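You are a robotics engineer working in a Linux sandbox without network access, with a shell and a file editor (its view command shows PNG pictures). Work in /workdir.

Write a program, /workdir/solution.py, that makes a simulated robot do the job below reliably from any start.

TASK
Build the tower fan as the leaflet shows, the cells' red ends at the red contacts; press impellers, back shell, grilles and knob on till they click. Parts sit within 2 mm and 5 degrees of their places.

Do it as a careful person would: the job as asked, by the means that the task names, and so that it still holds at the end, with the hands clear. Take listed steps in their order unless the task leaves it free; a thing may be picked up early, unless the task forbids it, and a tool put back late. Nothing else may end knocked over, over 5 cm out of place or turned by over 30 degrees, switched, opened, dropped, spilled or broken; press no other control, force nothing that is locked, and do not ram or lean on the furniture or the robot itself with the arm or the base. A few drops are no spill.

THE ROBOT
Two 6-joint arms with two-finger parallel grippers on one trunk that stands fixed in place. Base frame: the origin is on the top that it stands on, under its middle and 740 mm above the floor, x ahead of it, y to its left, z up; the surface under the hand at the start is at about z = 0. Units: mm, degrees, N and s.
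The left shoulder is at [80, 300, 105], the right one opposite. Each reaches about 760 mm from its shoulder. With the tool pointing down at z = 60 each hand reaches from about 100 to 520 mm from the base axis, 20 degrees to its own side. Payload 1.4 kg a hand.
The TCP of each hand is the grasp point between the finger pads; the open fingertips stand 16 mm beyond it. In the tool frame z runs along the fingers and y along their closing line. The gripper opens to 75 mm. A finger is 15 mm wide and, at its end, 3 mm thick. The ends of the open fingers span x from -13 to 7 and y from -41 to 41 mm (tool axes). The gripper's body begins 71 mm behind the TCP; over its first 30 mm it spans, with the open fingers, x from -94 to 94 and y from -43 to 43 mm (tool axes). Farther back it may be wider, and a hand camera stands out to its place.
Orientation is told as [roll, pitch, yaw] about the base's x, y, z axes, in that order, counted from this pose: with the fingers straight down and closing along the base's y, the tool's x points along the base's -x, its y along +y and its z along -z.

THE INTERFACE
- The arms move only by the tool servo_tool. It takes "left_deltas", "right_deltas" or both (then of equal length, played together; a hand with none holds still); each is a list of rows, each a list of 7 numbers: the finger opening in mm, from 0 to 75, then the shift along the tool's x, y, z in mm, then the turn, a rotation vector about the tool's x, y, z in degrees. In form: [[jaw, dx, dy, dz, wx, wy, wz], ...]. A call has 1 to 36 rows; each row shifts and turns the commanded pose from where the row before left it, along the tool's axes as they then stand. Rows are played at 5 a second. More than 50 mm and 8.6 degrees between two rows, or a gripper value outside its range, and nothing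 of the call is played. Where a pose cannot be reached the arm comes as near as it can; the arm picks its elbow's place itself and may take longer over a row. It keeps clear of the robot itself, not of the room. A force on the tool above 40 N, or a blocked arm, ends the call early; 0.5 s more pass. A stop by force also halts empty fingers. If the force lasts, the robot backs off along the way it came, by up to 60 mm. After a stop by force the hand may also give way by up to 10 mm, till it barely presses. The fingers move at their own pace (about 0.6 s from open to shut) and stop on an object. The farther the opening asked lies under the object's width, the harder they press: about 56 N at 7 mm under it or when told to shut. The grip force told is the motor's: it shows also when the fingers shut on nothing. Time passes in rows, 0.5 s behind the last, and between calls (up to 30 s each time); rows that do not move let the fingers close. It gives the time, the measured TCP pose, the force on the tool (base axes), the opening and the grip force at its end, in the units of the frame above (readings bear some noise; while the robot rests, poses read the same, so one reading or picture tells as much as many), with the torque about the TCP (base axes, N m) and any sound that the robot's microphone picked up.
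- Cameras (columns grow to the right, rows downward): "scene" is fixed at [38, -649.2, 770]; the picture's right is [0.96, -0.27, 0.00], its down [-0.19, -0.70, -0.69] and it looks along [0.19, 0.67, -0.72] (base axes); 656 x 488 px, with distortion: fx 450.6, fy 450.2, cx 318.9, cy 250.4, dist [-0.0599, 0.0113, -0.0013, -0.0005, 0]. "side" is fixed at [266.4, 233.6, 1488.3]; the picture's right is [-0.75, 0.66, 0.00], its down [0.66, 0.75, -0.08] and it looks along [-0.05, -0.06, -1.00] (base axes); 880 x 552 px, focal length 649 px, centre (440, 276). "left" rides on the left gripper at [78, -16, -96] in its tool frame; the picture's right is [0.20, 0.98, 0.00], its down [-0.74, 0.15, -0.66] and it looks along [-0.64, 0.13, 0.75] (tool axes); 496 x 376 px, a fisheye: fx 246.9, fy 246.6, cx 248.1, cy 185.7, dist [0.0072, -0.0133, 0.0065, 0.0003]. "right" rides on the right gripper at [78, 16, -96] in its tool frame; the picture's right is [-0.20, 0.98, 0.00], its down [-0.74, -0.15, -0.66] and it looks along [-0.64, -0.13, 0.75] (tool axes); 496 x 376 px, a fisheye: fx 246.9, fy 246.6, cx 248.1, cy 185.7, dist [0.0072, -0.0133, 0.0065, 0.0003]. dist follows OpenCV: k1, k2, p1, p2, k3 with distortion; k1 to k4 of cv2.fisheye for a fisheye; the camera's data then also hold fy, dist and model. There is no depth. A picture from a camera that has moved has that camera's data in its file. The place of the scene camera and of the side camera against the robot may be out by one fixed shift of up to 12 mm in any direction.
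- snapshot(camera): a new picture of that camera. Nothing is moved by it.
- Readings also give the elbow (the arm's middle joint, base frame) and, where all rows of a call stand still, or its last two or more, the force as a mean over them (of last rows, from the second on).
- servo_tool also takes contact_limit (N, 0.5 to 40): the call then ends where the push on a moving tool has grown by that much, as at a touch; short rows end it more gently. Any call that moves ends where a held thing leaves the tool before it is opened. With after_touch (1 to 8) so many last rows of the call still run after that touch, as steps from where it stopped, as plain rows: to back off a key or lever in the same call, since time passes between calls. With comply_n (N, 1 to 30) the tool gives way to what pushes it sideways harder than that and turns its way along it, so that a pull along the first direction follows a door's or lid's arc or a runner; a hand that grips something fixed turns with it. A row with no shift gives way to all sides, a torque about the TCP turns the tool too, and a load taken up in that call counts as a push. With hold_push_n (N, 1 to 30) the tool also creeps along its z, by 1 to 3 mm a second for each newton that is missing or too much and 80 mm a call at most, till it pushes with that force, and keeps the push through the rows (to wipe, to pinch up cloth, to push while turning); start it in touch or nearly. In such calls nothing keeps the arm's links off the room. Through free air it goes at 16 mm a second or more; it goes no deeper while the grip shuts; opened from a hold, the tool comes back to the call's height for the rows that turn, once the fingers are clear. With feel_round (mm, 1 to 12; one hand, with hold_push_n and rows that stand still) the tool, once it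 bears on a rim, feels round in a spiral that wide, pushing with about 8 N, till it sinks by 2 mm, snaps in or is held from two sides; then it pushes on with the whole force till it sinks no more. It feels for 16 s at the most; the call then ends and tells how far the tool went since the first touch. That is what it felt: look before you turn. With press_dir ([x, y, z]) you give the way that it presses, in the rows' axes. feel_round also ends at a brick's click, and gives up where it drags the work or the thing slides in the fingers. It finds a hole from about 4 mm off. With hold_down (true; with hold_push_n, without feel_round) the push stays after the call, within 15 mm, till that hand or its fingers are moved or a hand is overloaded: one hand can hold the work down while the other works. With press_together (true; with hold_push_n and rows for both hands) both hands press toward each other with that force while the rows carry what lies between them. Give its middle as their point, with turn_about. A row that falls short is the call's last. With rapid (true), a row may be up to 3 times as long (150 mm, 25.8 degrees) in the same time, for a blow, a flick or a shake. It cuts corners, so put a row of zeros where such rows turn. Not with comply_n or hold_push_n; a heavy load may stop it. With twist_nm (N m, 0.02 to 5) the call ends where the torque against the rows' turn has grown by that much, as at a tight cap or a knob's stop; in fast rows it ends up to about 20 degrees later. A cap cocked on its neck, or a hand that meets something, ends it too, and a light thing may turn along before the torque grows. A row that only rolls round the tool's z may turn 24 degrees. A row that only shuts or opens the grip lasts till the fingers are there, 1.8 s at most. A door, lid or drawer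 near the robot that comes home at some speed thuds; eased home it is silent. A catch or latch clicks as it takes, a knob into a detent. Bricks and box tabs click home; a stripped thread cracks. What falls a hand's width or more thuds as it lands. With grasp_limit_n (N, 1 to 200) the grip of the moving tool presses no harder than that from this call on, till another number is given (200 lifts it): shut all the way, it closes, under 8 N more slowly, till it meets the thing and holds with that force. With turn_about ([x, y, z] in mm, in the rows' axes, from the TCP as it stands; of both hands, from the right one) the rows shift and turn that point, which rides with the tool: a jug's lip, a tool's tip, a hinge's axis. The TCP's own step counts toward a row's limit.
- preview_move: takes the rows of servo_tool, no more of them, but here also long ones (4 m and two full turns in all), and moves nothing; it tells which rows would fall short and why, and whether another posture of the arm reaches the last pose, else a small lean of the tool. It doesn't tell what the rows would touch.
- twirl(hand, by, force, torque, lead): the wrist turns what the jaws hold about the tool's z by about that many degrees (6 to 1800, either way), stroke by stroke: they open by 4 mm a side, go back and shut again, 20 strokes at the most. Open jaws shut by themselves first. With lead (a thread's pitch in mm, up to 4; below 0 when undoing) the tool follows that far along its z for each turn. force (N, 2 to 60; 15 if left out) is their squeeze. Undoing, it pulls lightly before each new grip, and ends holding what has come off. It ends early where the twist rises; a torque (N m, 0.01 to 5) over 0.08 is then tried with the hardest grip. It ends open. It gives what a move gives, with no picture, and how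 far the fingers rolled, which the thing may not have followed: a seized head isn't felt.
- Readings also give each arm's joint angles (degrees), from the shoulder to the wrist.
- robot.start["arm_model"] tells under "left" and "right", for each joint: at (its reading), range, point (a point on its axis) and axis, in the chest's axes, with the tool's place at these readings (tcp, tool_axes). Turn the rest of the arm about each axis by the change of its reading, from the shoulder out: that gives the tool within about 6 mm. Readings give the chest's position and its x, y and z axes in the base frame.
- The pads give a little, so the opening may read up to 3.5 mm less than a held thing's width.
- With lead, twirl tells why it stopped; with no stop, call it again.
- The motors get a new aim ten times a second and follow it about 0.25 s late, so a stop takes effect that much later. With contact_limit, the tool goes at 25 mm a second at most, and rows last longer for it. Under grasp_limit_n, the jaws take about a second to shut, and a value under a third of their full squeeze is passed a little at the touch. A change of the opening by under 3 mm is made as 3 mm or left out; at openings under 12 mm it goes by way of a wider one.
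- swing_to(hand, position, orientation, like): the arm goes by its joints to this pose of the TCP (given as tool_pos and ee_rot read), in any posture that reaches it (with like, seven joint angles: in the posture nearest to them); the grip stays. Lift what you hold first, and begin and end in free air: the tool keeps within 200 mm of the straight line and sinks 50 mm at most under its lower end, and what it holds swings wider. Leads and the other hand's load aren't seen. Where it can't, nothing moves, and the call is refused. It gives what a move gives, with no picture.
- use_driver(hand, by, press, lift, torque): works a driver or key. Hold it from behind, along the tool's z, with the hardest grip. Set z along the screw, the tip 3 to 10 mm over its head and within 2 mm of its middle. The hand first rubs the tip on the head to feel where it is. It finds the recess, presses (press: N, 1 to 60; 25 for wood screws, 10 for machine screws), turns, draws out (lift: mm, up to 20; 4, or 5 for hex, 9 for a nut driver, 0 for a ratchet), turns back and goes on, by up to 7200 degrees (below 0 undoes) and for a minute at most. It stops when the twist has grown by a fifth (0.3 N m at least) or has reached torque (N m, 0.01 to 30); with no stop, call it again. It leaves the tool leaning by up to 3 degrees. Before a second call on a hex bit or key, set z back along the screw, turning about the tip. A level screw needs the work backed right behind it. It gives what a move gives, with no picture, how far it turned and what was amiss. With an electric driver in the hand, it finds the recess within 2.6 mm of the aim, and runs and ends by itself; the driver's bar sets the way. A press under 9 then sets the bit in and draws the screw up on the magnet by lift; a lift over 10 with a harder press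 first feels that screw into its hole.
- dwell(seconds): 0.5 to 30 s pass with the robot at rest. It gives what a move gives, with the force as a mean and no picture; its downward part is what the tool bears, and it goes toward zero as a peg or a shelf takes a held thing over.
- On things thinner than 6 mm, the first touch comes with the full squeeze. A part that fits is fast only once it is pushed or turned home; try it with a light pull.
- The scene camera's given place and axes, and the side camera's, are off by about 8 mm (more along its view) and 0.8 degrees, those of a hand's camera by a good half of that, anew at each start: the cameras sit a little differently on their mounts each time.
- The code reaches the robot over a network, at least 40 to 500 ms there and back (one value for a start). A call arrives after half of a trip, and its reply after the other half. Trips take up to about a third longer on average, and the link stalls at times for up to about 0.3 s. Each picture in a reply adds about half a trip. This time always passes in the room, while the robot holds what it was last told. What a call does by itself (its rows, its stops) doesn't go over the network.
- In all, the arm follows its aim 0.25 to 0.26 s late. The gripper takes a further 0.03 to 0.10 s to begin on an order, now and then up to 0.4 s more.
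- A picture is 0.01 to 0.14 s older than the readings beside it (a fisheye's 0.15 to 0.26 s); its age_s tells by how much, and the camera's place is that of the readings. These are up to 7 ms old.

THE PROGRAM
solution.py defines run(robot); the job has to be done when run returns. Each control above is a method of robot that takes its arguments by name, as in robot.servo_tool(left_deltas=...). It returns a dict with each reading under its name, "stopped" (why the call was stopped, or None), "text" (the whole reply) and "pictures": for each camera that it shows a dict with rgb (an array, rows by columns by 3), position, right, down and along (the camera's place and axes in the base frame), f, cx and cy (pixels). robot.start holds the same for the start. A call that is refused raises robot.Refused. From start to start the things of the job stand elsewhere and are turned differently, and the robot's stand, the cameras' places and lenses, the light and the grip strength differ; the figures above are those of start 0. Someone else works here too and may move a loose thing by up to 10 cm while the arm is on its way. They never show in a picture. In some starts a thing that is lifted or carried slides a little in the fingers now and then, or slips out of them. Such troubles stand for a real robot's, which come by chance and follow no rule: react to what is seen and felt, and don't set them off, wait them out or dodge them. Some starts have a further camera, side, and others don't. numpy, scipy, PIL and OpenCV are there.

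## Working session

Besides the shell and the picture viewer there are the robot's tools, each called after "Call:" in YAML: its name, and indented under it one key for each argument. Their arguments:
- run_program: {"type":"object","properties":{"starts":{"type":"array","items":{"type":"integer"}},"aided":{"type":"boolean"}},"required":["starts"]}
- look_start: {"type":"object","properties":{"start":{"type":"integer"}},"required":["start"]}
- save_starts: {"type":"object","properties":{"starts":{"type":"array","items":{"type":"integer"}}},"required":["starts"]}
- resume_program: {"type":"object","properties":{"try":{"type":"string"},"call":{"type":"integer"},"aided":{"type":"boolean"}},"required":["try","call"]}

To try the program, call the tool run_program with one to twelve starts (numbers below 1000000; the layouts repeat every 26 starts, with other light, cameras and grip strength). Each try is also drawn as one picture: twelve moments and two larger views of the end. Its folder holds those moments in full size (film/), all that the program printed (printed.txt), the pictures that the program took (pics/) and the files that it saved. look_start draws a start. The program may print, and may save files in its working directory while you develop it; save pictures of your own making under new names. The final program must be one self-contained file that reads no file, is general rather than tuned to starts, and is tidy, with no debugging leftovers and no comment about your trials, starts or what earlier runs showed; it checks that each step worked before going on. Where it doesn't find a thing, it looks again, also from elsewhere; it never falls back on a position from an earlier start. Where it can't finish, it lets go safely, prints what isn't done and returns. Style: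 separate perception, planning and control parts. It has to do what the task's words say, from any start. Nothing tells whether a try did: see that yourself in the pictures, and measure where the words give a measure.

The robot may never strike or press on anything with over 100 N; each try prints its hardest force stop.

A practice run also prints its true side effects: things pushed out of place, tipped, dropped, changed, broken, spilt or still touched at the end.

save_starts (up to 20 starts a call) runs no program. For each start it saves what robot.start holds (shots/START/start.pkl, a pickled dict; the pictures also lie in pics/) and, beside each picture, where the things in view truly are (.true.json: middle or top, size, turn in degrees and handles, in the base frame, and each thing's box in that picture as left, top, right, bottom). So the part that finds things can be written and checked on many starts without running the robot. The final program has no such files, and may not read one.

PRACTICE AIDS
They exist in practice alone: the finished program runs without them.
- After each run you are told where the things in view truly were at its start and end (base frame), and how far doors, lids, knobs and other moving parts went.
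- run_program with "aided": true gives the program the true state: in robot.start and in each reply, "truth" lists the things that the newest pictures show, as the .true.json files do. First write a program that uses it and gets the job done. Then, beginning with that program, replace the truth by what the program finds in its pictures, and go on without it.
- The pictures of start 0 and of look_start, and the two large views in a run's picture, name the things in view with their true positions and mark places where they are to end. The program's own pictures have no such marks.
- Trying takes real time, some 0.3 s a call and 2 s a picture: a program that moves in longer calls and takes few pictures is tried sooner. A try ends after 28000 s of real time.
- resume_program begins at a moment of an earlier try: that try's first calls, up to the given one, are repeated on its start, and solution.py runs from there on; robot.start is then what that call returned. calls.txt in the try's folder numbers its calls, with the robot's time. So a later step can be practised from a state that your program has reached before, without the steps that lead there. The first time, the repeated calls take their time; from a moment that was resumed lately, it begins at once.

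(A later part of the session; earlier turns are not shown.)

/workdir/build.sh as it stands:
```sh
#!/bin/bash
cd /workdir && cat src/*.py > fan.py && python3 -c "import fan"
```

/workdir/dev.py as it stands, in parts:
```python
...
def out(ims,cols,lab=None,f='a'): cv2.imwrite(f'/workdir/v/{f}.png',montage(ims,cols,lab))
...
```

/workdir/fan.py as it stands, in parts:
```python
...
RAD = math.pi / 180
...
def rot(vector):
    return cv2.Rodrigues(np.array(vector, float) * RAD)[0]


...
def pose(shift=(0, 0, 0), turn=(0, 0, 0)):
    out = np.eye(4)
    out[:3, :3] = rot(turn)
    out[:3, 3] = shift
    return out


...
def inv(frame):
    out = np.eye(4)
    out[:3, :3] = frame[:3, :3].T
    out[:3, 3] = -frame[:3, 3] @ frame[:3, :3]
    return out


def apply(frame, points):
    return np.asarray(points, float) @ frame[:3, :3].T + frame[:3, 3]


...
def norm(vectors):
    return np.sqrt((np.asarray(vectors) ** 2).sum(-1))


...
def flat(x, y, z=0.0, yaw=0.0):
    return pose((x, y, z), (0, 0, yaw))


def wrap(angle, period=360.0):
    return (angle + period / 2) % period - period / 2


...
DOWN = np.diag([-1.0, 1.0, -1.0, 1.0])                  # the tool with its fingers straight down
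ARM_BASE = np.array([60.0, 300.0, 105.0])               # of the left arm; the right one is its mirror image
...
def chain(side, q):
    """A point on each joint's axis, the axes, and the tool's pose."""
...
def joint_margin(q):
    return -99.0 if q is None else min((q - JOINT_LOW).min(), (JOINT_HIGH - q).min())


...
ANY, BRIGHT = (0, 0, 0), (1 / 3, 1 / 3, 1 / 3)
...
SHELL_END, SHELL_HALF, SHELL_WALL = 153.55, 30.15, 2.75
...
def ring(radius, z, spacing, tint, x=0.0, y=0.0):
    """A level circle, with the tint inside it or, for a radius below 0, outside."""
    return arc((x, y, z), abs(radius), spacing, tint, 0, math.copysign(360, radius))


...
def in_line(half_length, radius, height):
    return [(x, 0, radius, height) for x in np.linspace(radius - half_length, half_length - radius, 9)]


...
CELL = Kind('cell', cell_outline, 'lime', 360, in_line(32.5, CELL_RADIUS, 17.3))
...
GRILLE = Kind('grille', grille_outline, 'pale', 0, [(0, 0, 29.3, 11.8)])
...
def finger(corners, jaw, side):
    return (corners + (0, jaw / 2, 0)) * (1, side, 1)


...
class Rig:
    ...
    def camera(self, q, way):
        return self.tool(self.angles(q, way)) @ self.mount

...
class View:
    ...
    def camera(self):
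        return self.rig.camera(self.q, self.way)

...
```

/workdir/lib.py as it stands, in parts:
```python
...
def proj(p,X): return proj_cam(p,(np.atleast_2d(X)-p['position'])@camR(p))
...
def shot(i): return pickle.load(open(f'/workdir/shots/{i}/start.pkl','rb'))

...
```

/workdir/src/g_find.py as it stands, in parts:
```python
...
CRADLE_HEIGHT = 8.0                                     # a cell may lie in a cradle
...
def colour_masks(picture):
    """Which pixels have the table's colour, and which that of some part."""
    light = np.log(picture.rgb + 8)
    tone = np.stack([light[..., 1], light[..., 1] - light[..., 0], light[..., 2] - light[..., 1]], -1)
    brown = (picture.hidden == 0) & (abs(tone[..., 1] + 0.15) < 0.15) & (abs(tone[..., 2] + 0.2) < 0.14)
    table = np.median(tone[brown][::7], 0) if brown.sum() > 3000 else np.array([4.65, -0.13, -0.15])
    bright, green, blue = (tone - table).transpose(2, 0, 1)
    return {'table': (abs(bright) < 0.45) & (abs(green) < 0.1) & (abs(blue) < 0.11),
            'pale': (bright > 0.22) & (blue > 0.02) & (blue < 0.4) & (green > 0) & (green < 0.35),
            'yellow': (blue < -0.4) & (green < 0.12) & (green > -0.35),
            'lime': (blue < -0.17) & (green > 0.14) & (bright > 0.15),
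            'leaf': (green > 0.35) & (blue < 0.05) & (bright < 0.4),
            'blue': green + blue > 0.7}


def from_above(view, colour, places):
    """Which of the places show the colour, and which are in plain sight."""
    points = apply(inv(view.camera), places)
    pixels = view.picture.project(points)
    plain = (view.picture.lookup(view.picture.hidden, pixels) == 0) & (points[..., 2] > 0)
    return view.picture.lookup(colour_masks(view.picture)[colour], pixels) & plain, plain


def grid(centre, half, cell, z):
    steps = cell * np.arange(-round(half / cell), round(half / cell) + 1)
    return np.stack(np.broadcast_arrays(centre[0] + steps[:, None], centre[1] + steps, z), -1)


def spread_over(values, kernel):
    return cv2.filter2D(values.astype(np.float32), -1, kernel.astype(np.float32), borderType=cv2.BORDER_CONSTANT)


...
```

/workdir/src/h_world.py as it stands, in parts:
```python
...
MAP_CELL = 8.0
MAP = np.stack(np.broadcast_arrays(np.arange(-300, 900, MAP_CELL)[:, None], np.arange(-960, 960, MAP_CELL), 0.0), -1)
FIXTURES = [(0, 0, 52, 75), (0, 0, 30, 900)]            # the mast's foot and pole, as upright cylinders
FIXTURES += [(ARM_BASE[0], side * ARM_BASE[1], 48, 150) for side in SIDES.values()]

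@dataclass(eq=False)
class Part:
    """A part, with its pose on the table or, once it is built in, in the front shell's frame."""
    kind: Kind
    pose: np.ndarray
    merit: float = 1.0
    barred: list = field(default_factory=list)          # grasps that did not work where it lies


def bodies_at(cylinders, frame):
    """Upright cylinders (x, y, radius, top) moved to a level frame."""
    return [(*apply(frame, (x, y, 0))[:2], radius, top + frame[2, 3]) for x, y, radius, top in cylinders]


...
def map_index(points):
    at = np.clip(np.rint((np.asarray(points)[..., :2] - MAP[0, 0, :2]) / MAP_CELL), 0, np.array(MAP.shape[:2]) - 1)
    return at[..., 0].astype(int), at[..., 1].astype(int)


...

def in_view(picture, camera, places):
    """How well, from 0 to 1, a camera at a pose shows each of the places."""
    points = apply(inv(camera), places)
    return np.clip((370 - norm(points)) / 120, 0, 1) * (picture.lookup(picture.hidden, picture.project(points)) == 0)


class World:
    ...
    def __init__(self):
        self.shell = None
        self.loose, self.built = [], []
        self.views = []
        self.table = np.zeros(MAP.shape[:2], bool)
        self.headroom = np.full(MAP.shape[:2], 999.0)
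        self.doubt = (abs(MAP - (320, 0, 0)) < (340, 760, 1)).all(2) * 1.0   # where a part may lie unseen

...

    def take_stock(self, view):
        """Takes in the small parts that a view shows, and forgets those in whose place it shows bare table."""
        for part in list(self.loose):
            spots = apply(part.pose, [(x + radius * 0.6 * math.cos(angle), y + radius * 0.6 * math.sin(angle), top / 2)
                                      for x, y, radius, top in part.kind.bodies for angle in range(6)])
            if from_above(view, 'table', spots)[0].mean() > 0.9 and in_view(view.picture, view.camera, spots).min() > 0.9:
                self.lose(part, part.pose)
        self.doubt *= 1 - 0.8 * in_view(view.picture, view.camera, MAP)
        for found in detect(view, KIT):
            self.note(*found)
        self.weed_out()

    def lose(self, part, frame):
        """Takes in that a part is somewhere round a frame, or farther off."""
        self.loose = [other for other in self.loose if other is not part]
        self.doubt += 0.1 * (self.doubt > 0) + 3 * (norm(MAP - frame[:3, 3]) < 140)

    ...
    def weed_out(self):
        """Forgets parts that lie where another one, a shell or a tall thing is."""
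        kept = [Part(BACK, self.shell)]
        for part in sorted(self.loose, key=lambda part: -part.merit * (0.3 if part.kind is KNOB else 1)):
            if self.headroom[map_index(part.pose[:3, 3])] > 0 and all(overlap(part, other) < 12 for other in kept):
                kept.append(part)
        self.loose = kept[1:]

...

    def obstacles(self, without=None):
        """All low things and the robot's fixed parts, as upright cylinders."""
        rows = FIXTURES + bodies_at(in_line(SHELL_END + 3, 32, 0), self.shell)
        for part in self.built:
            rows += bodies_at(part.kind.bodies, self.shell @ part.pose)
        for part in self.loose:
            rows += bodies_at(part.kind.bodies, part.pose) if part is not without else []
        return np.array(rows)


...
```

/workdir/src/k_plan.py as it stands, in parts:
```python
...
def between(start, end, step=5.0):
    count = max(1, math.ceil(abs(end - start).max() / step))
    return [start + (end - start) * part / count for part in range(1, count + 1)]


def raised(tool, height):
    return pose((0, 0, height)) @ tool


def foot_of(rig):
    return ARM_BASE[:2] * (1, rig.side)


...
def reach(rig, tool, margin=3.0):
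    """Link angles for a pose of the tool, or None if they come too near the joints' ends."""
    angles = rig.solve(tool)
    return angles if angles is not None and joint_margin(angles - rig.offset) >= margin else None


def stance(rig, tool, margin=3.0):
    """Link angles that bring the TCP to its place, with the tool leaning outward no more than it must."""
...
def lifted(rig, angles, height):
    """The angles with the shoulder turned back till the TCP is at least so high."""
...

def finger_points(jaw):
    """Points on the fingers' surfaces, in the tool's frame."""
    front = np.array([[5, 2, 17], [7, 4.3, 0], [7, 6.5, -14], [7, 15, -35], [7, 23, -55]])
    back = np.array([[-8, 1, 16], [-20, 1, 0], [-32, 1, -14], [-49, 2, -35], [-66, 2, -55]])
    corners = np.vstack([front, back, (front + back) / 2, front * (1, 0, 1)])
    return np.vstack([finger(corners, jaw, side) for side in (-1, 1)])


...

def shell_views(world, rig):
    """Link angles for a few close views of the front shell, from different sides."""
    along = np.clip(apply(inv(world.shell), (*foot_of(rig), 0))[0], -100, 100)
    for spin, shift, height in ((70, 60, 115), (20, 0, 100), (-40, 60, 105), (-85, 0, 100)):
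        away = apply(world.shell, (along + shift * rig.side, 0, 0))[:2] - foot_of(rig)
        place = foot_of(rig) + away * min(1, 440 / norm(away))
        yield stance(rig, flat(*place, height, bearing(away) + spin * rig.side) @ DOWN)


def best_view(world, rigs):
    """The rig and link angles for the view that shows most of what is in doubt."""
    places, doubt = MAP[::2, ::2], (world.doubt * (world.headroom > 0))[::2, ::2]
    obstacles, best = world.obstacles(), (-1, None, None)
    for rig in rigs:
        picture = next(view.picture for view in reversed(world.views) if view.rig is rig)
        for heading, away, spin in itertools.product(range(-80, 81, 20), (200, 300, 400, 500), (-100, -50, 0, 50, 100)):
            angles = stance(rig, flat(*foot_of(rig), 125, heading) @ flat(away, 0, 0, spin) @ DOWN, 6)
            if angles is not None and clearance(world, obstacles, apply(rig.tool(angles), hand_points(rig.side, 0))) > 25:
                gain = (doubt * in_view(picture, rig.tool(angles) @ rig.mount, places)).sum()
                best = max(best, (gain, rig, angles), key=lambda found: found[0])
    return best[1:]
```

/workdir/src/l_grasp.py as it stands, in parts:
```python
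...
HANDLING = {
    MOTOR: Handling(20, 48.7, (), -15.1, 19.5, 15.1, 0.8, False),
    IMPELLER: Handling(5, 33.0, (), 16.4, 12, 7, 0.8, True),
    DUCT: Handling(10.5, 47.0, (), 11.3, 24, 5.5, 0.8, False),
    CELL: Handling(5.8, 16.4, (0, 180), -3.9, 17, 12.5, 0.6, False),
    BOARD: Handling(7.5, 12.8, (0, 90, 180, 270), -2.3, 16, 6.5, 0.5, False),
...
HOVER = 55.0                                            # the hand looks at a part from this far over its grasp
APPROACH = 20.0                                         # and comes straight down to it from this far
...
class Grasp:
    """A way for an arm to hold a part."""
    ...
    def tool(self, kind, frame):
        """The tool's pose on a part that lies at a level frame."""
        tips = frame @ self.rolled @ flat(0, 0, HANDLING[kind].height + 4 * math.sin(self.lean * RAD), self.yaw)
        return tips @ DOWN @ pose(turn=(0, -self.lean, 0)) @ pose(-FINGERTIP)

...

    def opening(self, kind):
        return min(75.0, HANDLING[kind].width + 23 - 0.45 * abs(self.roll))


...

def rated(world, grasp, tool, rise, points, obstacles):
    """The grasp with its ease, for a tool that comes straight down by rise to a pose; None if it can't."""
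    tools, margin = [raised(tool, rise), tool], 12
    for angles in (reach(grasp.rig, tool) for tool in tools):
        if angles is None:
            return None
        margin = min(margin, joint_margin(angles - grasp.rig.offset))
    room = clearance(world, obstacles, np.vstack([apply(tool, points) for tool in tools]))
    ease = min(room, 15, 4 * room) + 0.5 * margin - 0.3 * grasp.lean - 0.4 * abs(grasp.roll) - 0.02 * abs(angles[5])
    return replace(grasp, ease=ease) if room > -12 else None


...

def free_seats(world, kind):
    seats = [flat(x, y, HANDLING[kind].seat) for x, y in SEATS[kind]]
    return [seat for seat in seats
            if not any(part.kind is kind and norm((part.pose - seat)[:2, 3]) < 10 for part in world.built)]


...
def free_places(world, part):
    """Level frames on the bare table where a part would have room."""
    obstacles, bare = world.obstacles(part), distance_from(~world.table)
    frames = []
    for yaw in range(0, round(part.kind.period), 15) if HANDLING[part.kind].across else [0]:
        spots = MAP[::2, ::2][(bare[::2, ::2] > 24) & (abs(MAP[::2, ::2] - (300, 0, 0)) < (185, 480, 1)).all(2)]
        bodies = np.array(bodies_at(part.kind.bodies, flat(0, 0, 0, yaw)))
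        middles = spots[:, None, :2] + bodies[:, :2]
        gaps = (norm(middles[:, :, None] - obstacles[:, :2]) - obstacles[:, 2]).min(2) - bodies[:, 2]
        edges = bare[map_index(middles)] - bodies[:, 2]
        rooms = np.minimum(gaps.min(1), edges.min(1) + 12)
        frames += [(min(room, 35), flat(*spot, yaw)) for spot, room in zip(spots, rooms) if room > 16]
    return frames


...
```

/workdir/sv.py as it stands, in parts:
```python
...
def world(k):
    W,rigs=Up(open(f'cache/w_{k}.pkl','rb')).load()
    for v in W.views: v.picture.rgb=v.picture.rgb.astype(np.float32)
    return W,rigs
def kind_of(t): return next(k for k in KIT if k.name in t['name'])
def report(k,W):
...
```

View /workdir/v/a.png

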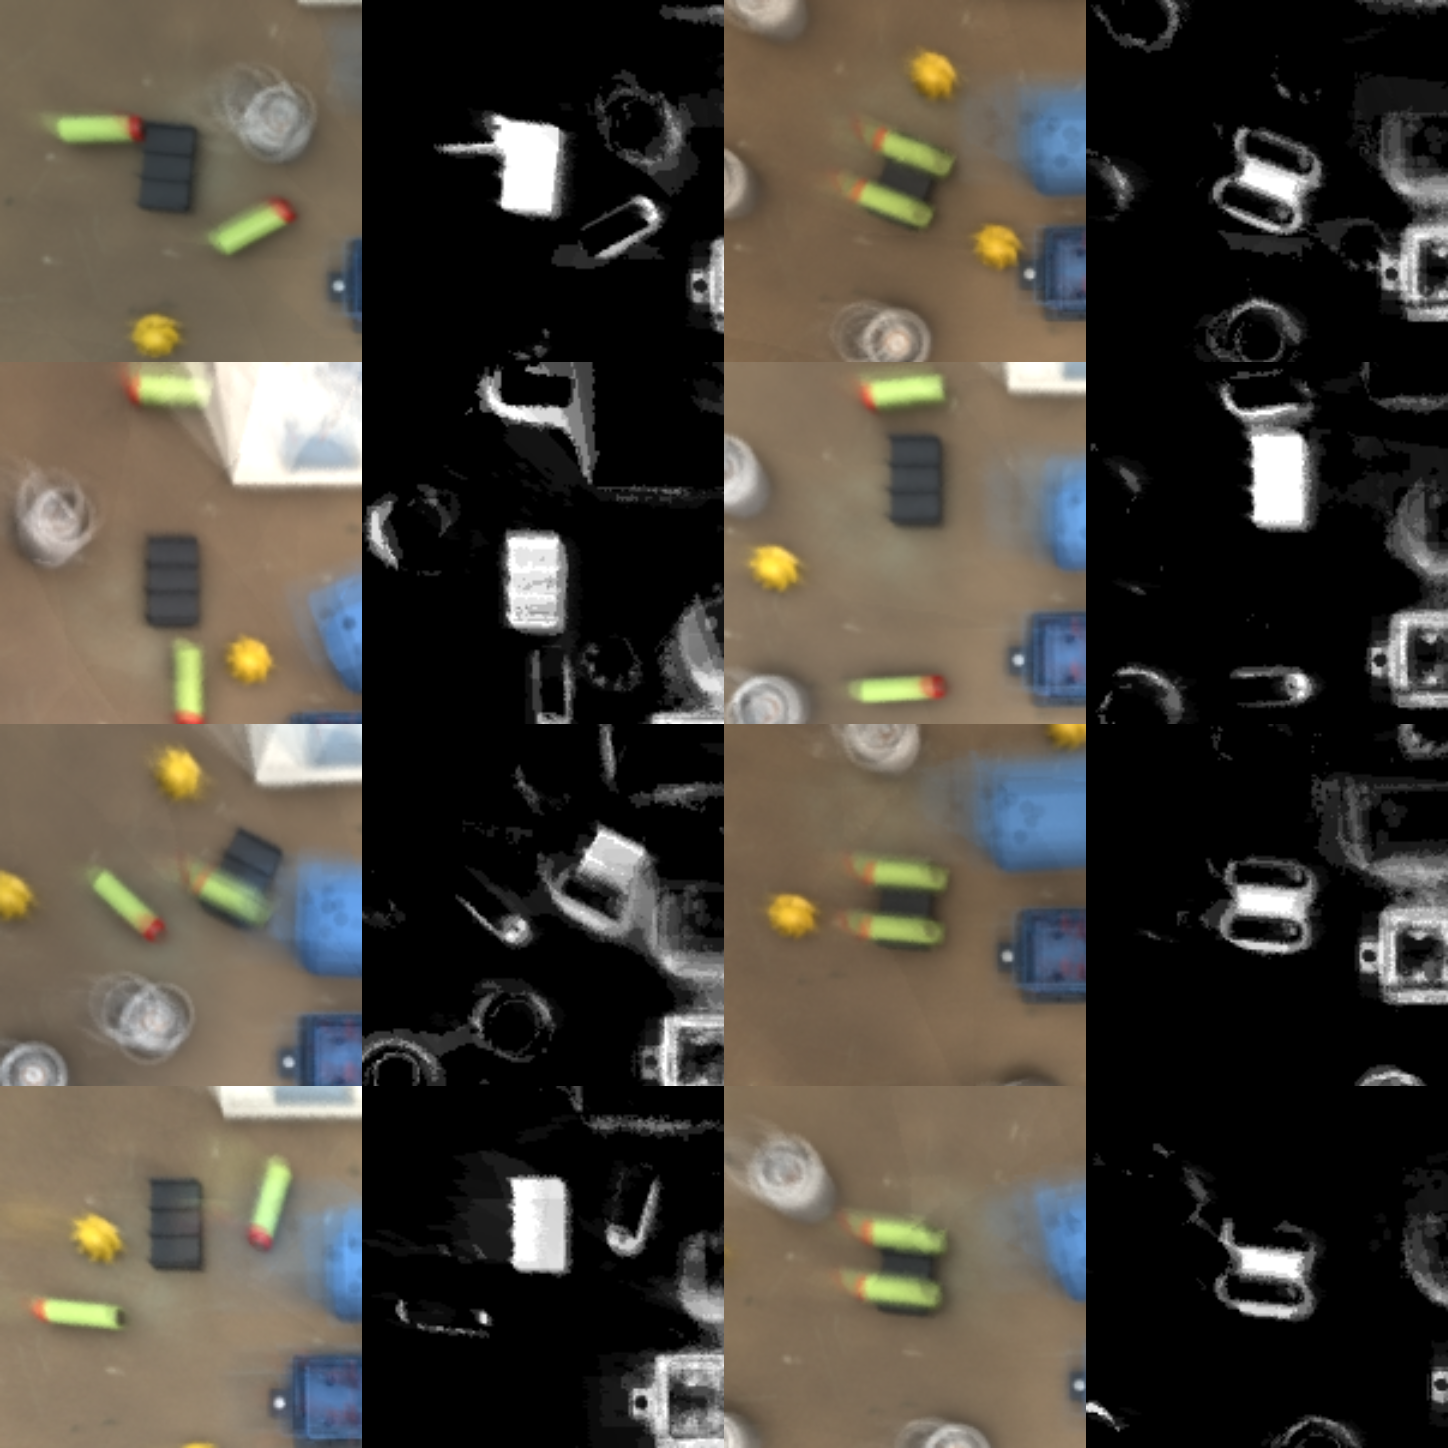

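```bash
cd /workdir && export OMP_NUM_THREADS=1 && cp -r src old/src_013 && python3 - <<'E'
import re
def sub(f,a,b):
    s=open(f).read(); assert s.count(a)==1,(f,a,s.count(a)); open(f,'w').write(s.replace(a,b))
def between_(f,a,b,new):
    s=open(f).read(); i=s.index(a); j=s.index(b,i) if b else len(s); open(f,'w').write(s[:i]+new+s[j:])
sub('src/g_find.py',"""            'yellow':""","""            'dark': (bright < -0.28) & (abs(green - 0.1) < 0.2) & (blue < 0.4),
            'yellow':""")
f='src/h_world.py'
between_(f,'FIXTURES = [(0, 0, 52','@dataclass(eq=False)','''LEAFLET_HALF, LEAFLET_LEAN = 216.0, 31.0                # it faces the robot and leans away from it
WALL_GAP = 14.0                                         # between the table's edge and a wall

# A post (x, y, radius, top) is an upright cylinder on the table. These are the feet of the mast and the arms.
FIXTURES = np.array([(0, 0, 56, 57), (0, 0, 34, 116)]
                    + [(ARM_BASE[0], side * ARM_BASE[1] + y, 45, 59) for side in (-1, 1) for y in range(-72, 73, 24)])


''')
sub(f,"barred: list = field(default_factory=list)          # grasps that did not work where it lies","failed: list = field(default_factory=list)          # grasps that did not work where it lies")
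between_(f,'def in_view(','def in_view(','''def corner_distance(first, second):
    """The distance from a body, given those from two of its faces; below 0 inside."""
    return np.hypot(np.maximum(first, 0), np.maximum(second, 0)) + np.minimum(np.maximum(first, second), 0)


''')
between_(f,'        self.table = np.zeros(MAP','    def take_stock','''        self.table = self.edges = self.leaflet = self.clutter = None
        self.walls = []                                 # each as (axis, the way that it faces, its place)
        self.doubt = np.ones(MAP.shape[:2])             # how well a part may lie unseen at each place

    def draw_map(self):
        """Maps the bare table and its edges, the walls, the leaflet, and dark low things such as the cells' cradle."""
        table, pale, dark, seen = sums = np.zeros((4, *MAP.shape[:2]))
        for view in self.views:
            masks = [from_above(view, colour, MAP) for colour in ('table', 'pale', 'dark')]
            sums += np.minimum(1, 300 / norm(MAP - view.camera[:3, 3])) ** 3 * [*(mask for mask, _ in masks), masks[0][1]]
        self.table = table > 0.5 * pale + 0.05
        xs, ys = MAP[self.table.sum(1) > 30, 0, 0], MAP[0, self.table.sum(0) > 30, 1]
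        self.edges = np.array([[xs[0], ys[0]], [xs[-1], ys[-1]]])
        self.walls = []
        for axis, end, way in ((0, 1, -1), (1, 1, -1), (1, 0, 1)):
            place = self.edges[end, axis] - way * WALL_GAP
            beyond = (abs(MAP[..., axis] - place + way * 60) < 30) & (seen > 0)
            beyond &= (MAP[..., 1 - axis] > self.edges[0, 1 - axis]) & (MAP[..., 1 - axis] < self.edges[1, 1 - axis])
            if np.sum(beyond & (dark > 0.5 * seen)) < 0.15 * beyond.sum() + 1:
                self.walls.append((axis, way, place))
        ahead, aside, _ = grid((0, 0), LEAFLET_HALF + 40, MAP_CELL, 0).transpose(2, 0, 1)
        inside, near = (ahead >= 0) & (abs(aside) < LEAFLET_HALF), abs(ahead + 1) < 32
        score = spread_over((table - pale) / (seen + 0.02), near * (1.0 - 2 * inside))
        score[MAP[..., 0] > self.edges[1, 0] - 60] = 0
        self.leaflet = MAP[np.unravel_index(score.argmax(), score.shape)][:2] - (MAP_CELL / 2, 0)
        low = (dark > 0.7 * seen) & (self.inside(MAP) > 15) & (MAP[..., 0] > ARM_BASE[0] + 50)
        low &= (abs(apply(inv(self.shell), MAP)) > (SHELL_END + 30, 45, 99)).any(2)
        low = cv2.morphologyEx(low.astype(np.uint8), cv2.MORPH_OPEN, np.ones((3, 3), np.uint8)) > 0
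        self.clutter = [(x, y, 0.7 * MAP_CELL, CRADLE_HEIGHT + 3) for x, y, _ in MAP[low]]

    def from_leaflet(self, points):
        x, y, z = np.moveaxis(points, -1, 0)
        front = (self.leaflet[0] - x) * math.cos(LEAFLET_LEAN * RAD) + z * math.sin(LEAFLET_LEAN * RAD)
        return corner_distance(front, abs(y - self.leaflet[1]) - LEAFLET_HALF)

    def headroom(self, points):
        """How far each point is from the leaflet and the walls."""
        return np.min([self.from_leaflet(points)] + [way * (points[..., axis] - at) for axis, way, at in self.walls], 0)

    def inside(self, places):
        """How far each place is from the table's edges and the leaflet; below 0 beyond them."""
        to_edges = np.minimum(places[..., :2] - self.edges[0], self.edges[1] - places[..., :2]).min(-1)
        return np.minimum(to_edges, self.from_leaflet(places))

''')
sub(f,"self.doubt += 0.1 * (self.doubt > 0) + 3","self.doubt += 0.1 + 3")
sub(f,"self.headroom[map_index(part.pose[:3, 3])] > 0","self.inside(part.pose[:3, 3]) > -5")
sub(f,'''"""Forgets parts that lie where another one, a shell or a tall thing is."""''','''"""Forgets parts that lie off the table, or where another one or the front shell is."""''')
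between_(f,'    def obstacles(','        for part in self.built','''    def posts(self, without=None):
        """All low things on the table."""
        rows = self.clutter + bodies_at(in_line(SHELL_END + 3, 32, 0) + in_line(SHELL_END + 26, 38, -15), self.shell)
''')
sub(f,'''"""Upright cylinders (x, y, radius, top) moved to a level frame."""
    return [(*apply(frame, (x, y, 0))[:2], radius, top + frame[2, 3]) for x, y, radius, top in cylinders]''','''"""Posts moved to a level frame."""
    return [(*apply(frame, (x, y, 0))[:2], radius, top + frame[2, 3]) for x, y, radius, top in posts]''')
sub(f,"def bodies_at(cylinders, frame)","def bodies_at(posts, frame)")
f='src/k_plan.py'
between_(f,'def finger_points(','def shell_views(','''def balls(points, radius):
    """Rows (x, y, z, radius)."""
    points = np.array(points, float)
    return np.hstack([points, np.broadcast_to(radius, len(points))[:, None]])


def carried(frame, rows):
    return balls(apply(frame, rows[:, :3]), rows[:, 3])


MAST = balls(np.linspace((0, 0, 80), (-164, 0, 547), 16), 27)


@functools.lru_cache(64)
def hand_balls(side, jaw):
    """Balls that fill a hand, in the tool's frame; without the fingers if jaw is None."""
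    rows = [balls([(x, y, z) for x in (-96, -46, 4) for y in (-42, 0, 42) for z in (-71, -125)], 0),
            balls([(85, -17 * side, -106), (-44, 0, -140)], (19, 33))]
    if jaw is not None:
        front = np.array([[5, 2, 17], [7, 4.3, 0], [7, 6.5, -14], [7, 15, -35], [7, 24, -58]])
        back = np.array([[-8, 1, 16], [-20, 1, 0], [-32, 1, -14], [-49, 8, -35], [-66, 20, -62]])
        rows += [balls(finger(np.vstack([front, back, (front + back) / 2]), jaw, way), 0) for way in (-1, 1)]
    return np.vstack(rows)


def load_balls(kind, held):
    """Points round the underside of a held part, in the tool's frame."""
    rims = np.vstack([ring(radius, 0, 1.05 * radius, ANY, x, y)[:, :3] for x, y, radius, _ in kind.bodies])
    return balls(apply(held, rims), 0)


def link_balls(side, q):
    """Balls that fill the upper arm, those that fill the rest up to the wrist, and the tool's pose."""
    (_, shoulder, elbow, knuckle, wrist, _), axes, tool = chain(side, q)
    crest = elbow + 0.24 * (knuckle - elbow) @ rot(76 * axes[1])
    return (balls(np.linspace(shoulder, elbow, 6), (53, 45, 45, 45, 45, 50)),
            balls([*np.linspace(crest, knuckle, 5), wrist, wrist + 62 * side * axes[4]], (42, 36, 36, 36, 42, 35, 40)), tool)


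def gap_to_posts(rows, posts):
    aside = norm(rows[:, None, :2] - posts[:, :2]) - posts[:, 2]
    return (corner_distance(aside, rows[:, 2:3] - posts[:, 3]) - rows[:, 3:]).min(initial=99)


def gap_to_balls(rows, others):
    return (norm(rows[:, None, :3] - others[:, :3]) - rows[:, 3:] - others[:, 3]).min()


FOLDED = np.array([-12.0, 112, 80])                     # shoulder, elbow and wrist with the hand drawn in
TRAVEL_HEIGHT = 58.0                                    # over the tallest loose part


def parking(world, side):
    """Joint readings with the arm folded, and swung outward as far as there is room, and the balls that fill it."""
    for swing in range(-60, 1, 10):
        q = np.array([swing, *FOLDED, 90, 0])
        *links, tool = link_balls(side, q)
        rows = np.vstack([*links, carried(tool, hand_balls(side, 75))])
        if (world.headroom(rows[:, :3]) - rows[:, 3]).min() > 40:
            break
    return q, rows


class Space:
    """The room that an arm has while the other one is parked."""

    def __init__(self, world, rig, without=None):
        self.world, self.rig = world, rig
        self.posts = world.posts(without)
        self.robot = np.vstack([MAST, parking(world, -rig.side)[1]])

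    def room(self, angles, hand):
        """How far the arm stays from anything, with the balls hand in its tool's frame; below 0 if it is inside.

        The robot keeps clear of itself by its readings, so that is how its own parts are placed here.
        """
        rig = self.rig
        upper, rest, tool = link_balls(rig.side, angles - rig.offset)
        rows = carried(tool, hand)
        own = min(gap_to_balls(rows, upper), gap_to_posts(rows, FIXTURES), gap_to_balls(np.vstack([rows, rest]), self.robot))
        *links, tool = link_balls(rig.side, angles)
        rows = np.vstack([carried(rig.base @ tool @ rig.fingers, hand), carried(rig.base, np.vstack(links)[2:])])
        near = self.posts[norm(self.posts[:, :2] - tool[:2, 3]) < 230]
        return min(own - 3, gap_to_posts(rows[rows[:, 2] < 110], near), (self.world.headroom(rows[:, :3]) - rows[:, 3]).min() - 6)


def route(space, start, goal, hand):
    """A path of link angles from start to goal that keeps the arm, with the balls hand, clear of things."""
    def room(path):
        return min(space.room(angles, hand) for angles in path)

    def drawn_in(angles, share):
        return np.concatenate([angles[:1], angles[1:4] + share * (FOLDED - angles[1:4]), angles[4:]])

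    enough, best = min(16, room([start]) - 1, room([goal]) - 1), (-np.inf, None)
    for share, extra in itertools.product((0, 0.4, 0.8), (0, 25, 50, 80)):
        height = TRAVEL_HEIGHT + hand[:, 2].max() + extra
        corners = [lifted(space.rig, drawn_in(angles, share), height) for angles in (start, goal)]
        path = [lifted(space.rig, angles, height) for angles in between(*corners, 6)]
        path = between(start, corners[0]) + path + between(corners[1], goal, 4)
        best = max(best, (room(path), path), key=lambda found: found[0])
        if best[0] >= enough:
            break
    return best[1]


''')
between_(f,'def best_view(',None,'''def best_view(world, rigs):
    """The rig and link angles for the view that shows most of what is in doubt."""
    places, best = MAP[::2, ::2], (-1, None, None)
    doubt = world.doubt[::2, ::2] * (world.inside(places) > 10) * (norm(places[..., None, :2] - FIXTURES[:, :2]).min(2) > 55)
    for rig in rigs:
        space, picture = Space(world, rig), next(view.picture for view in reversed(world.views) if view.rig is rig)
        for heading, away, spin in itertools.product(range(-120, 121, 20), (200, 300, 400, 500), (-100, -50, 0, 50, 100)):
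            angles = stance(rig, flat(*foot_of(rig), 125, heading) @ flat(away, 0, 0, spin) @ DOWN, 6)
            if angles is not None and space.room(angles, hand_balls(rig.side, 0)) > 25:
                gain = (doubt * in_view(picture, rig.tool(angles) @ rig.mount, places)).sum()
                best = max(best, (gain, rig, angles), key=lambda found: found[0])
    return best[1:]


''')
f='src/l_grasp.py'
sub(f,"width + 23 - 0.45","width + 20 - 0.4")
between_(f,'def rated(','def free_seats(','''def rated(space, grasp, tool, rise, hover, hand):
    """The grasp with its ease, for a tool that comes from hover mm over a pose, the last rise mm straight down."""
    rig = grasp.rig
    postures = [reach(rig, tool), reach(rig, raised(tool, rise))]
    if any(angles is None for angles in postures):
        return None
    margin, room = min(12, *(joint_margin(angles - rig.offset) for angles in postures)), 15
    for angles in postures + [stance(rig, raised(tool, hover))]:
        room = -99 if angles is None else min(room, space.room(angles, hand))
        if room < -12:
            return None
    ease = min(room, 4 * room) + 0.5 * margin - 0.02 * abs(postures[0][5])
    return replace(grasp, ease=ease - 0.3 * max(grasp.lean, -1.5 * grasp.lean) - 0.4 * abs(grasp.roll))


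def all_grasps(rig, kind, leans, rolls=(0,)):
    return [Grasp(rig, *way) for way in itertools.product(HANDLING[kind].across or range(0, 360, 15), leans, rolls)]


def table_grasps(world, rigs, part, frame):
    """The ways to take a part from a frame on the table, or to put it there. Those like a failed one count less."""
    kind, found = part.kind, []
    rolls = (0, -10, 10, -20, 20) if kind is CELL and frame[2, 3] == 0 else (0,)
    for rig in rigs:
        space = Space(world, rig, part)
        for grasp in all_grasps(rig, kind, range(-24, 41, 8), rolls) * int(norm(frame[:2, 3] - foot_of(rig)) < 720):
            grasp = rated(space, grasp, grasp.tool(kind, frame), APPROACH, HOVER, hand_balls(rig.side, grasp.opening(kind)))
            if grasp:
                blame = sum(grasp.likeness(other) for other in part.failed) if frame is part.pose else 0
                found.append(replace(grasp, ease=grasp.ease - 30 * blame))
    return found


def seat_grasps(world, rigs, kind, seat):
    """The ways to hold a part while it is built in. The fingers have most room at the shell's sides."""
    found, rise = [], HANDLING[kind].clear + 4
    for rig in rigs:
        space = Space(world, rig)
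        for grasp in all_grasps(rig, kind, (0, 8, 16)):
            off_line = abs(wrap(grasp.yaw, 180))
            if off_line <= (30 if kind is GRILLE else 90):
                grasp = rated(space, grasp, grasp.tool(kind, world.shell @ seat), rise, rise + 8, hand_balls(rig.side, None))
                found += [replace(grasp, ease=grasp.ease - 0.06 * off_line)] if grasp else []
    return found


''')
sub(f,"    def opening(self, kind):",'''    def likeness(self, other):
        apart = (wrap(self.yaw - other.yaw) / 30, (self.lean - other.lean) / 14, (self.roll - other.roll) / 14)
        return (self.rig is other.rig) * math.exp(-norm(apart) ** 2)

    def opening(self, kind):''')
sub(f,"obstacles, bare = world.obstacles(part), distance","posts, bare = np.vstack([world.posts(part), FIXTURES]), distance")
sub(f,"(norm(middles[:, :, None] - obstacles[:, :2]) - obstacles[:, 2])","(norm(middles[:, :, None] - posts[:, :2]) - posts[:, 2])")
sub(f,"4 * math.sin(self.lean * RAD)","4 * abs(math.sin(self.lean * RAD))")
E
./build.sh; cat plantest.py; cat > t.py <<'E'
from sv import *
for k in range(26):
    W,rigs=world(k); W.draw_map()
    print(k,W.edges.ravel(),W.walls,W.leaflet,W.leaflet-W.shell[:2,3],len(W.clutter),[parking(W,s)[0][0] for s in(1,-1)])
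E
python3 t.py | sed 's/np.float64//g'
```

```text
from dev import *
from truths import truth
SH=ldp('shells.pkl')
def world_for(k):
    W=World(); c=SH[k]; T=truth(k)
    b=[t for t in T if 'back' in t['name']][0]
    y={2:110,3:110,6:-190,7:-190,11:-190,15:0,20:0,14:0,22:200,21:200,23:-110,10:160,0:110,4:0,8:0,19:0,25:110,12:-110,18:190,1:0}.get(k,c[1])
    W.shell=flat(min(280,b['centre'][0]-98),y,25,-90)
    for t in T:
        kind=[q for q in KIT if q.name in t['name']][0]
        W.loose.append(Part(kind,flat(*t['centre'][:2],t['foot_top_z'][0],t['yaw'])))
    B=flat(*b['centre'][:2],0,b['yaw'])
    leaf=apply(inv(W.shell@flat(0,330)),MAP); tall=(abs(leaf[...,0])<213)&(abs(leaf[...,1])<90)
    W.headroom=distance_from(tall)
    nest=apply(inv(W.shell),MAP)
    W.table=~tall&~((abs(nest[...,0])<195)&(abs(nest[...,1])<38))
    return W
if __name__=='__main__':
  for k in map(int,sys.argv[1:]) if sys.argv[1:] else range(26):
    W=world_for(k); rigs=[Rig(s,np.array([.5,25,75,81,89.3,.7])) for s in (1,-1)]; o=[]; t0=time.time()
    for kind in KIT:
        seats=[flat(x,y,HANDLING[kind].seat) for x,y in SEATS[kind]]
        while seats and W.of_kind(kind):
            p=plan_next(W,rigs,kind)
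            if not p: o.append(f'**{kind.name[:3]} NONE {[q.pose[:2,3].round() for q in W.of_kind(kind)]}**'); break
            s=f"{kind.name[:3]}{'LR'[p.take.rig.side<0]}{p.ease:.0f}"+(f"/{p.take.lean}" if p.take.lean else '')+(f"r{p.take.roll}" if p.take.roll else '')
            if p.seated:
                W.loose.remove(p.part); W.built.append(Part(kind,p.frame)); seats=free_seats(W,kind)
                if p.ease<25 or p.take.lean>8: o.append(s)
            else: o.append('['+s+f"{p.part.pose[:2,3].astype(int)}>{p.frame[:2,3].astype(int)}]"); p.part.pose=p.frame.copy()
    print(k,'%.0fs'%(time.time()-t0),*o,flush=True)Traceback (most recent call last):
  File "/workdir/t.py", line 4, in <module>
    print(k,W.edges.ravel(),W.walls,W.leaflet,W.leaflet-W.shell[:2,3],len(W.clutter),[parking(W,s)[0][0] for s in(1,-1)])
                                                                                      ~~~~~~~^^^^^
  File "/workdir/fan.py", line 1186, in parking
    if (world.headroom(rows[:, :3]) - rows[:, 3]).min() > 40:
        ~~~~~~~~~~~~~~^^^^^^^^^^^^^
TypeError: 'numpy.ndarray' object is not callable
```

```bash
cd /workdir && export OMP_NUM_THREADS=1 && python3 - <<'E'
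s=open('sv.py').read()
s=s.replace("    for v in W.views: v.picture.rgb=v.picture.rgb.astype(np.float32)\n","    for v in W.views: v.picture.rgb=v.picture.rgb.astype(np.float32)\n    W.__dict__.pop('headroom',0)\n")
open('sv.py','w').write(s)
E
python3 t.py | sed 's/np.float64//g'
```

```text
0 [ -68. -512.  732.  736.] [(0, -1, (746.0)), (1, -1, (750.0)), (1, 1, (-526.0))] [520. 112.] [239.41   2.16] 19 [(-60.0), (-30.0)]
1 [-116. -664.  684.  584.] [(0, -1, (698.0)), (1, -1, (598.0)), (1, 1, (-678.0))] [432. -48.] [201.86  -7.72] 0 [(-50.0), (-60.0)]
2 [ -68. -512.  732.  736.] [(0, -1, (746.0)), (1, -1, (750.0)), (1, 1, (-526.0))] [520. 112.] [239.81   1.77] 50 [(-60.0), (-30.0)]
3 [ -68. -512.  732.  736.] [(0, -1, (746.0)), (1, -1, (750.0)), (1, 1, (-526.0))] [520. 112.] [239.91   2.5 ] 57 [(-60.0), (-30.0)]
4 [ -68. -616.  732.  632.] [(0, -1, (746.0)), (1, -1, (646.0)), (1, 1, (-630.0))] [520.   8.] [239.61  -1.39] 19 [(-60.0), (-60.0)]
5 [ -68. -512.  732.  736.] [(0, -1, (746.0)), (1, -1, (750.0)), (1, 1, (-526.0))] [520. 128.] [239.8   18.47] 0 [(-60.0), (-30.0)]
6 [ -68. -816.  732.  432.] [(0, -1, (746.0)), (1, -1, (446.0)), (1, 1, (-830.0))] [ 520. -192.] [239.8   -0.57] 51 [(-10.0), (-60.0)]
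7 [ -68. -816.  732.  432.] [(0, -1, (746.0)), (1, -1, (446.0)), (1, 1, (-830.0))] [ 520. -192.] [239.63  -1.27] 56 [(-10.0), (-60.0)]
8 [ -68. -616.  732.  632.] [(0, -1, (746.0)), (1, -1, (646.0)), (1, 1, (-630.0))] [528.  16.] [248.41   6.52] 50 [(-60.0), (-60.0)]
9 [ -68. -512.  732.  736.] [(0, -1, (746.0)), (1, -1, (750.0)), (1, 1, (-526.0))] [520.  48.] [240.07 -61.92] 0 [(-60.0), (-30.0)]
10 [ -60. -408.  732.  832.] [(0, -1, (746.0)), (1, -1, (846.0)), (1, 1, (-422.0))] [520. 208.] [239.99  -1.28] 30 [(-60.0), (0.0)]
11 [ -60. -816.  732.  432.] [(0, -1, (746.0)), (1, -1, (446.0)), (1, 1, (-830.0))] [ 528. -200.] [248.04  -8.9 ] 66 [(-10.0), (-60.0)]
12 [ -68. -712.  732.  536.] [(0, -1, (746.0)), (1, -1, (550.0)), (1, 1, (-726.0))] [ 520. -136.] [239.66 -45.52] 15 [(-30.0), (-60.0)]
13 [ -68. -512.  732.  736.] [(0, -1, (746.0)), (1, -1, (750.0)), (1, 1, (-526.0))] [504.  80.] [223.85 -29.75] 50 [(-60.0), (-30.0)]
14 [ -68. -616.  732.  632.] [(0, -1, (746.0)), (1, -1, (646.0)), (1, 1, (-630.0))] [528.  16.] [247.14   6.75] 0 [(-60.0), (-60.0)]
15 [ -60. -616.  732.  632.] [(0, -1, (746.0)), (1, -1, (646.0)), (1, 1, (-630.0))] [512. -40.] [231.92 -49.22] 53 [(-60.0), (-60.0)]
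16 [-164. -408.  636.  832.] [(0, -1, (650.0)), (1, -1, (846.0)), (1, 1, (-422.0))] [416. 208.] [235.53  -1.84] 45 [(-60.0), (0.0)]
17 [ -60. -616.  740.  632.] [(0, -1, (754.0)), (1, -1, (646.0)), (1, 1, (-630.0))] [520.   8.] [239.24  -1.39] 46 [(-60.0), (-60.0)]
18 [ -68. -416.  732.  832.] [(0, -1, (746.0)), (1, -1, (846.0)), (1, 1, (-430.0))] [520. 216.] [239.43   7.07] 54 [(-60.0), (0.0)]
19 [ -60. -616.  740.  632.] [(0, -1, (754.0)), (1, -1, (646.0)), (1, 1, (-630.0))] [528.   0.] [247.22  -9.82] 9 [(-60.0), (-60.0)]
20 [ -68. -616.  740.  632.] [(0, -1, (754.0)), (1, -1, (646.0)), (1, 1, (-630.0))] [520.   8.] [239.69  -1.93] 50 [(-60.0), (-60.0)]
21 [ -68. -408.  732.  832.] [(0, -1, (746.0)), (1, -1, (846.0)), (1, 1, (-422.0))] [520. 232.] [243.12  20.48] 56 [(-60.0), (0.0)]
22 [ -68. -408.  756.  864.] [(0, -1, (770.0)), (1, -1, (878.0)), (1, 1, (-422.0))] [520. 224.] [243.78  11.27] 54 [(-60.0), (0.0)]
23 [ -60. -712.  732.  536.] [(0, -1, (746.0)), (1, -1, (550.0)), (1, 1, (-726.0))] [ 528. -136.] [247.37 -45.44] 27 [(-30.0), (-60.0)]
24 [ -68. -512.  732.  736.] [(0, -1, (746.0)), (1, -1, (750.0)), (1, 1, (-526.0))] [520. 112.] [239.87   2.83] 12 [(-60.0), (-30.0)]
25 [ -60. -512.  740.  736.] [(0, -1, (754.0)), (1, -1, (750.0)), (1, 1, (-526.0))] [520. 112.] [239.75   2.49] 55 [(-60.0), (-30.0)]
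```

```bash
cd /workdir && export OMP_NUM_THREADS=1 && cat > ed.py <<'E'
def sub(f,a,b):
    f='/workdir/src/'+f; s=open(f).read(); assert s.count(a)==1,(f,a,s.count(a)); open(f,'w').write(s.replace(a,b))
def span(f,a,b,new):
    f='/workdir/src/'+f; s=open(f).read(); assert s.count(a)==1,(f,a,s.count(a)); i=s.index(a); j=s.index(b,i) if b else len(s); open(f,'w').write(s[:i]+new+s[j:])
E
python3 - <<'E'
from ed import *
f='h_world.py'
sub(f,"""        xs, ys = MAP[self.table.sum(1) > 30, 0, 0], MAP[0, self.table.sum(0) > 30, 1]
""","""        plain = table > 0.45 * seen + 0.02
        xs, ys = MAP[plain.sum(1) > 30, 0, 0], MAP[0, plain.sum(0) > 30, 1]
""")
sub(f,"""            if np.sum(beyond & (dark > 0.5 * seen)) < 0.15 * beyond.sum() + 1:
""","""            print(round(np.sum(beyond & (pale > 0.5 * seen))/(beyond.sum()+1e-9),2),end=' ')
            if np.sum(beyond & (pale > 0.5 * seen)) >= 0.75 * beyond.sum():
""")
E
./build.sh; cat > t.py <<'E'
from sv import *
ims=[]
for k in range(26):
    W,rigs=world(k); W.draw_map()
    print(k,W.edges.ravel(),len(W.walls),[(r.values[:6].round(1)) for r in rigs])
    if k in(1,7,9,12,13,15,21,22,23):
        p=lib.shot(k)['pictures']['scene']; im=p['rgb'][:,:,::-1].copy(); x,y=W.leaflet; t=np.tan(31*RAD)
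        U=lib.proj(p,np.array([(x+250*t,y-216,250),(x,y-216,0),(x,y+216,0),(x+250*t,y+216,250)])); cv2.polylines(im,[U.astype(np.int32)],False,(0,0,255)); ims.append(im)
out(ims,3)
E
python3 t.py | sed 's/array//g'
```

```text
0.94 0.96 0.36 0 [ -60. -512.  732.  728.] 2 [([-0.5,  1.2, -0.5,  0.1, -2.2,  1.2]), ([-0.3,  1.1, -0.5,  2.3, -1. , -0.4])]
0.88 1.0 0.48 1 [-116. -664.  684.  584.] 2 [([ 0.1,  1. , -1. ,  0.3,  0. ,  0.6]), ([-0.1,  0.8, -0.3,  2.9, -0.8, -1.1])]
0.97 1.0 0.54 2 [ -60. -512.  732.  736.] 2 [([-0.5,  0.9, -0.2,  2. , -2.7,  0.1]), ([-0.3,  1.8, -0.6,  0.5, -1.7, -4.6])]
0.93 0.98 0.52 3 [ -60. -512.  732.  736.] 2 [([ 0.5,  0.9, -0.8, -0.1,  1.5,  1.3]), ([-0.2,  1.5, -0.2, -0.8, -1.4, -5.6])]
0.94 1.0 0.49 4 [ -60. -616.  732.  632.] 2 [([-0.1,  0.7, -0. ,  1.3, -0.8,  2.2]), ([ 0.2,  1. , -0.1, -4.8,  0.7, -2.1])]
0.96 0.98 0.49 5 [ -60. -512.  732.  728.] 2 [([ 0.2,  0.7, -0.2,  5. , -1.5, -1. ]), ([ 0. ,  0.8, -0.1,  0.1,  0.5, -2.9])]
0.91 0.98 0.39 6 [ -68. -816.  724.  432.] 2 [([ 0. ,  0.7,  0.1, -4. , -0.1,  2.1]), ([-0.6,  0.9,  0.9,  0.2, -2.9,  2.6])]
0.91 1.0 0.59 7 [ -60. -816.  732.  432.] 2 [([ 0.4,  0.7, -0.9,  3.1,  1.8, -0.4]), ([ 0.4,  0.6, -0.6, -5.7, -0.2,  3. ])]
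0.97 1.0 0.56 8 [ -60. -608.  732.  632.] 2 [([-0.1,  0.5, -1.5, -1.4, -0.5,  1. ]), ([ 0.4,  1.1, -0.4,  5. ,  1. , -1.9])]
0.96 1.0 0.56 9 [ -60. -512.  732.  736.] 2 [([ 0.5,  0.4, -0.5, -2.3,  1.1,  2.4]), ([ 0.1,  1. , -0.1,  2.9,  1.1, -1.2])]
0.98 0.98 0.64 10 [ -60. -408.  732.  832.] 2 [([0.6, 0.9, 0.5, 4. , 1. , 2.7]), ([-0.4,  1.2, -0.3, -0.4, -1.3,  3.8])]
0.89 0.94 0.37 11 [ -60. -816.  732.  432.] 2 [([-0.2,  0.8, -1. , -2.4, -0.3,  1.7]), ([ 0.3,  0.9, -0.2, -2.6,  0.3,  1.4])]
0.92 1.0 0.74 12 [ -60. -712.  732.  536.] 2 [([ 0.4,  0.9, -1.7, -2.1,  1.8, -0.1]), ([ 0.5,  0.9, -0.7, -0.5,  1.7, -1.4])]
0.99 1.0 0.65 13 [ -60. -512.  732.  728.] 2 [([ 0.7,  0.7,  0.4,  1.8,  1.3, -1.4]), ([-0.6,  0.9, -0.7, -4. , -2.7, -2.5])]
0.96 1.0 0.81 14 [ -60. -616.  732.  632.] 3 [([ 0.3,  0.6, -0.8, -1.6,  0.5,  3.2]), ([-0.3,  0.9, -0. ,  1.4, -1.1,  2.4])]
0.97 1.0 0.64 15 [ -60. -616.  732.  632.] 2 [([-0.2,  0.1,  0.2,  2.5, -0.8, -3.2]), ([ 0.6,  0.8, -0.4, -3.5,  1.8, -0.2])]
0.88 0.96 0.65 16 [-164. -408.  628.  832.] 2 [([-0.6,  0.4, -0.6, -1.6, -2.4, -3.6]), ([-0.4,  1. , -0.2, -0.3, -1.6,  0.7])]
0.95 1.0 0.38 17 [ -60. -616.  732.  632.] 2 [([ 0.1,  0.5, -1.4, -1.5,  0.9,  0.9]), ([-0.5,  0.4, -0.1, -1.6, -1.7,  0.8])]
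0.78 0.71 0.08 18 [ -60. -416.  732.  832.] 1 [([-0. ,  0.3, -0.2,  2.4,  0.5, -2.4]), ([-0.5,  0.6, -0.3,  0. , -1.8,  1.8])]
0.98 1.0 0.6 19 [ -60. -616.  732.  632.] 2 [([ 0.5,  0.5, -1.4, -3.2,  0.7,  1. ]), ([-0.3,  0.9, -0.4, -0.8, -1.4, -2.9])]
0.97 1.0 0.73 20 [ -60. -608.  732.  632.] 2 [([ 0.3,  0.7, -0.2,  1.4,  0.4,  0.2]), ([ 0.3,  1. , -1.3,  0.2,  0.7,  0.2])]
1.0 0.96 0.68 21 [ -68. -408.  732.  832.] 2 [([-0.7,  0.6,  0.4,  1. , -2.2, -2.4]), ([-0.1,  0.9, -0.1,  0. , -1.4,  4.9])]
0.9 0.76 0.34 22 [ -68. -408.  748.  832.] 2 [([-0.3,  0.7,  0.8,  0.3, -1.6,  0.6]), ([ 0.2, -0. ,  0.7,  5.7, -1.4, -0.1])]
0.96 1.0 0.66 23 [ -60. -712.  732.  528.] 2 [([ 0.2,  1. , -0.1, -0.2,  0.9,  1.4]), ([-0.2,  1.1, -1. ,  0.3, -1.4,  1.8])]
0.98 1.0 0.69 24 [ -60. -512.  732.  728.] 2 [([ 0.4,  1.4, -0.8,  5.2,  0.8,  3.3]), ([-0.5,  1. , -0.4,  1.6, -1.9, -0.9])]
0.9 0.98 0.38 25 [ -60. -512.  732.  736.] 2 [([ 0.3,  0.9, -0.3, -1.6,  0.5, -2.9]), ([ 0.2,  1.2, -0.9,  1.3,  0.4,  0.2])]
```

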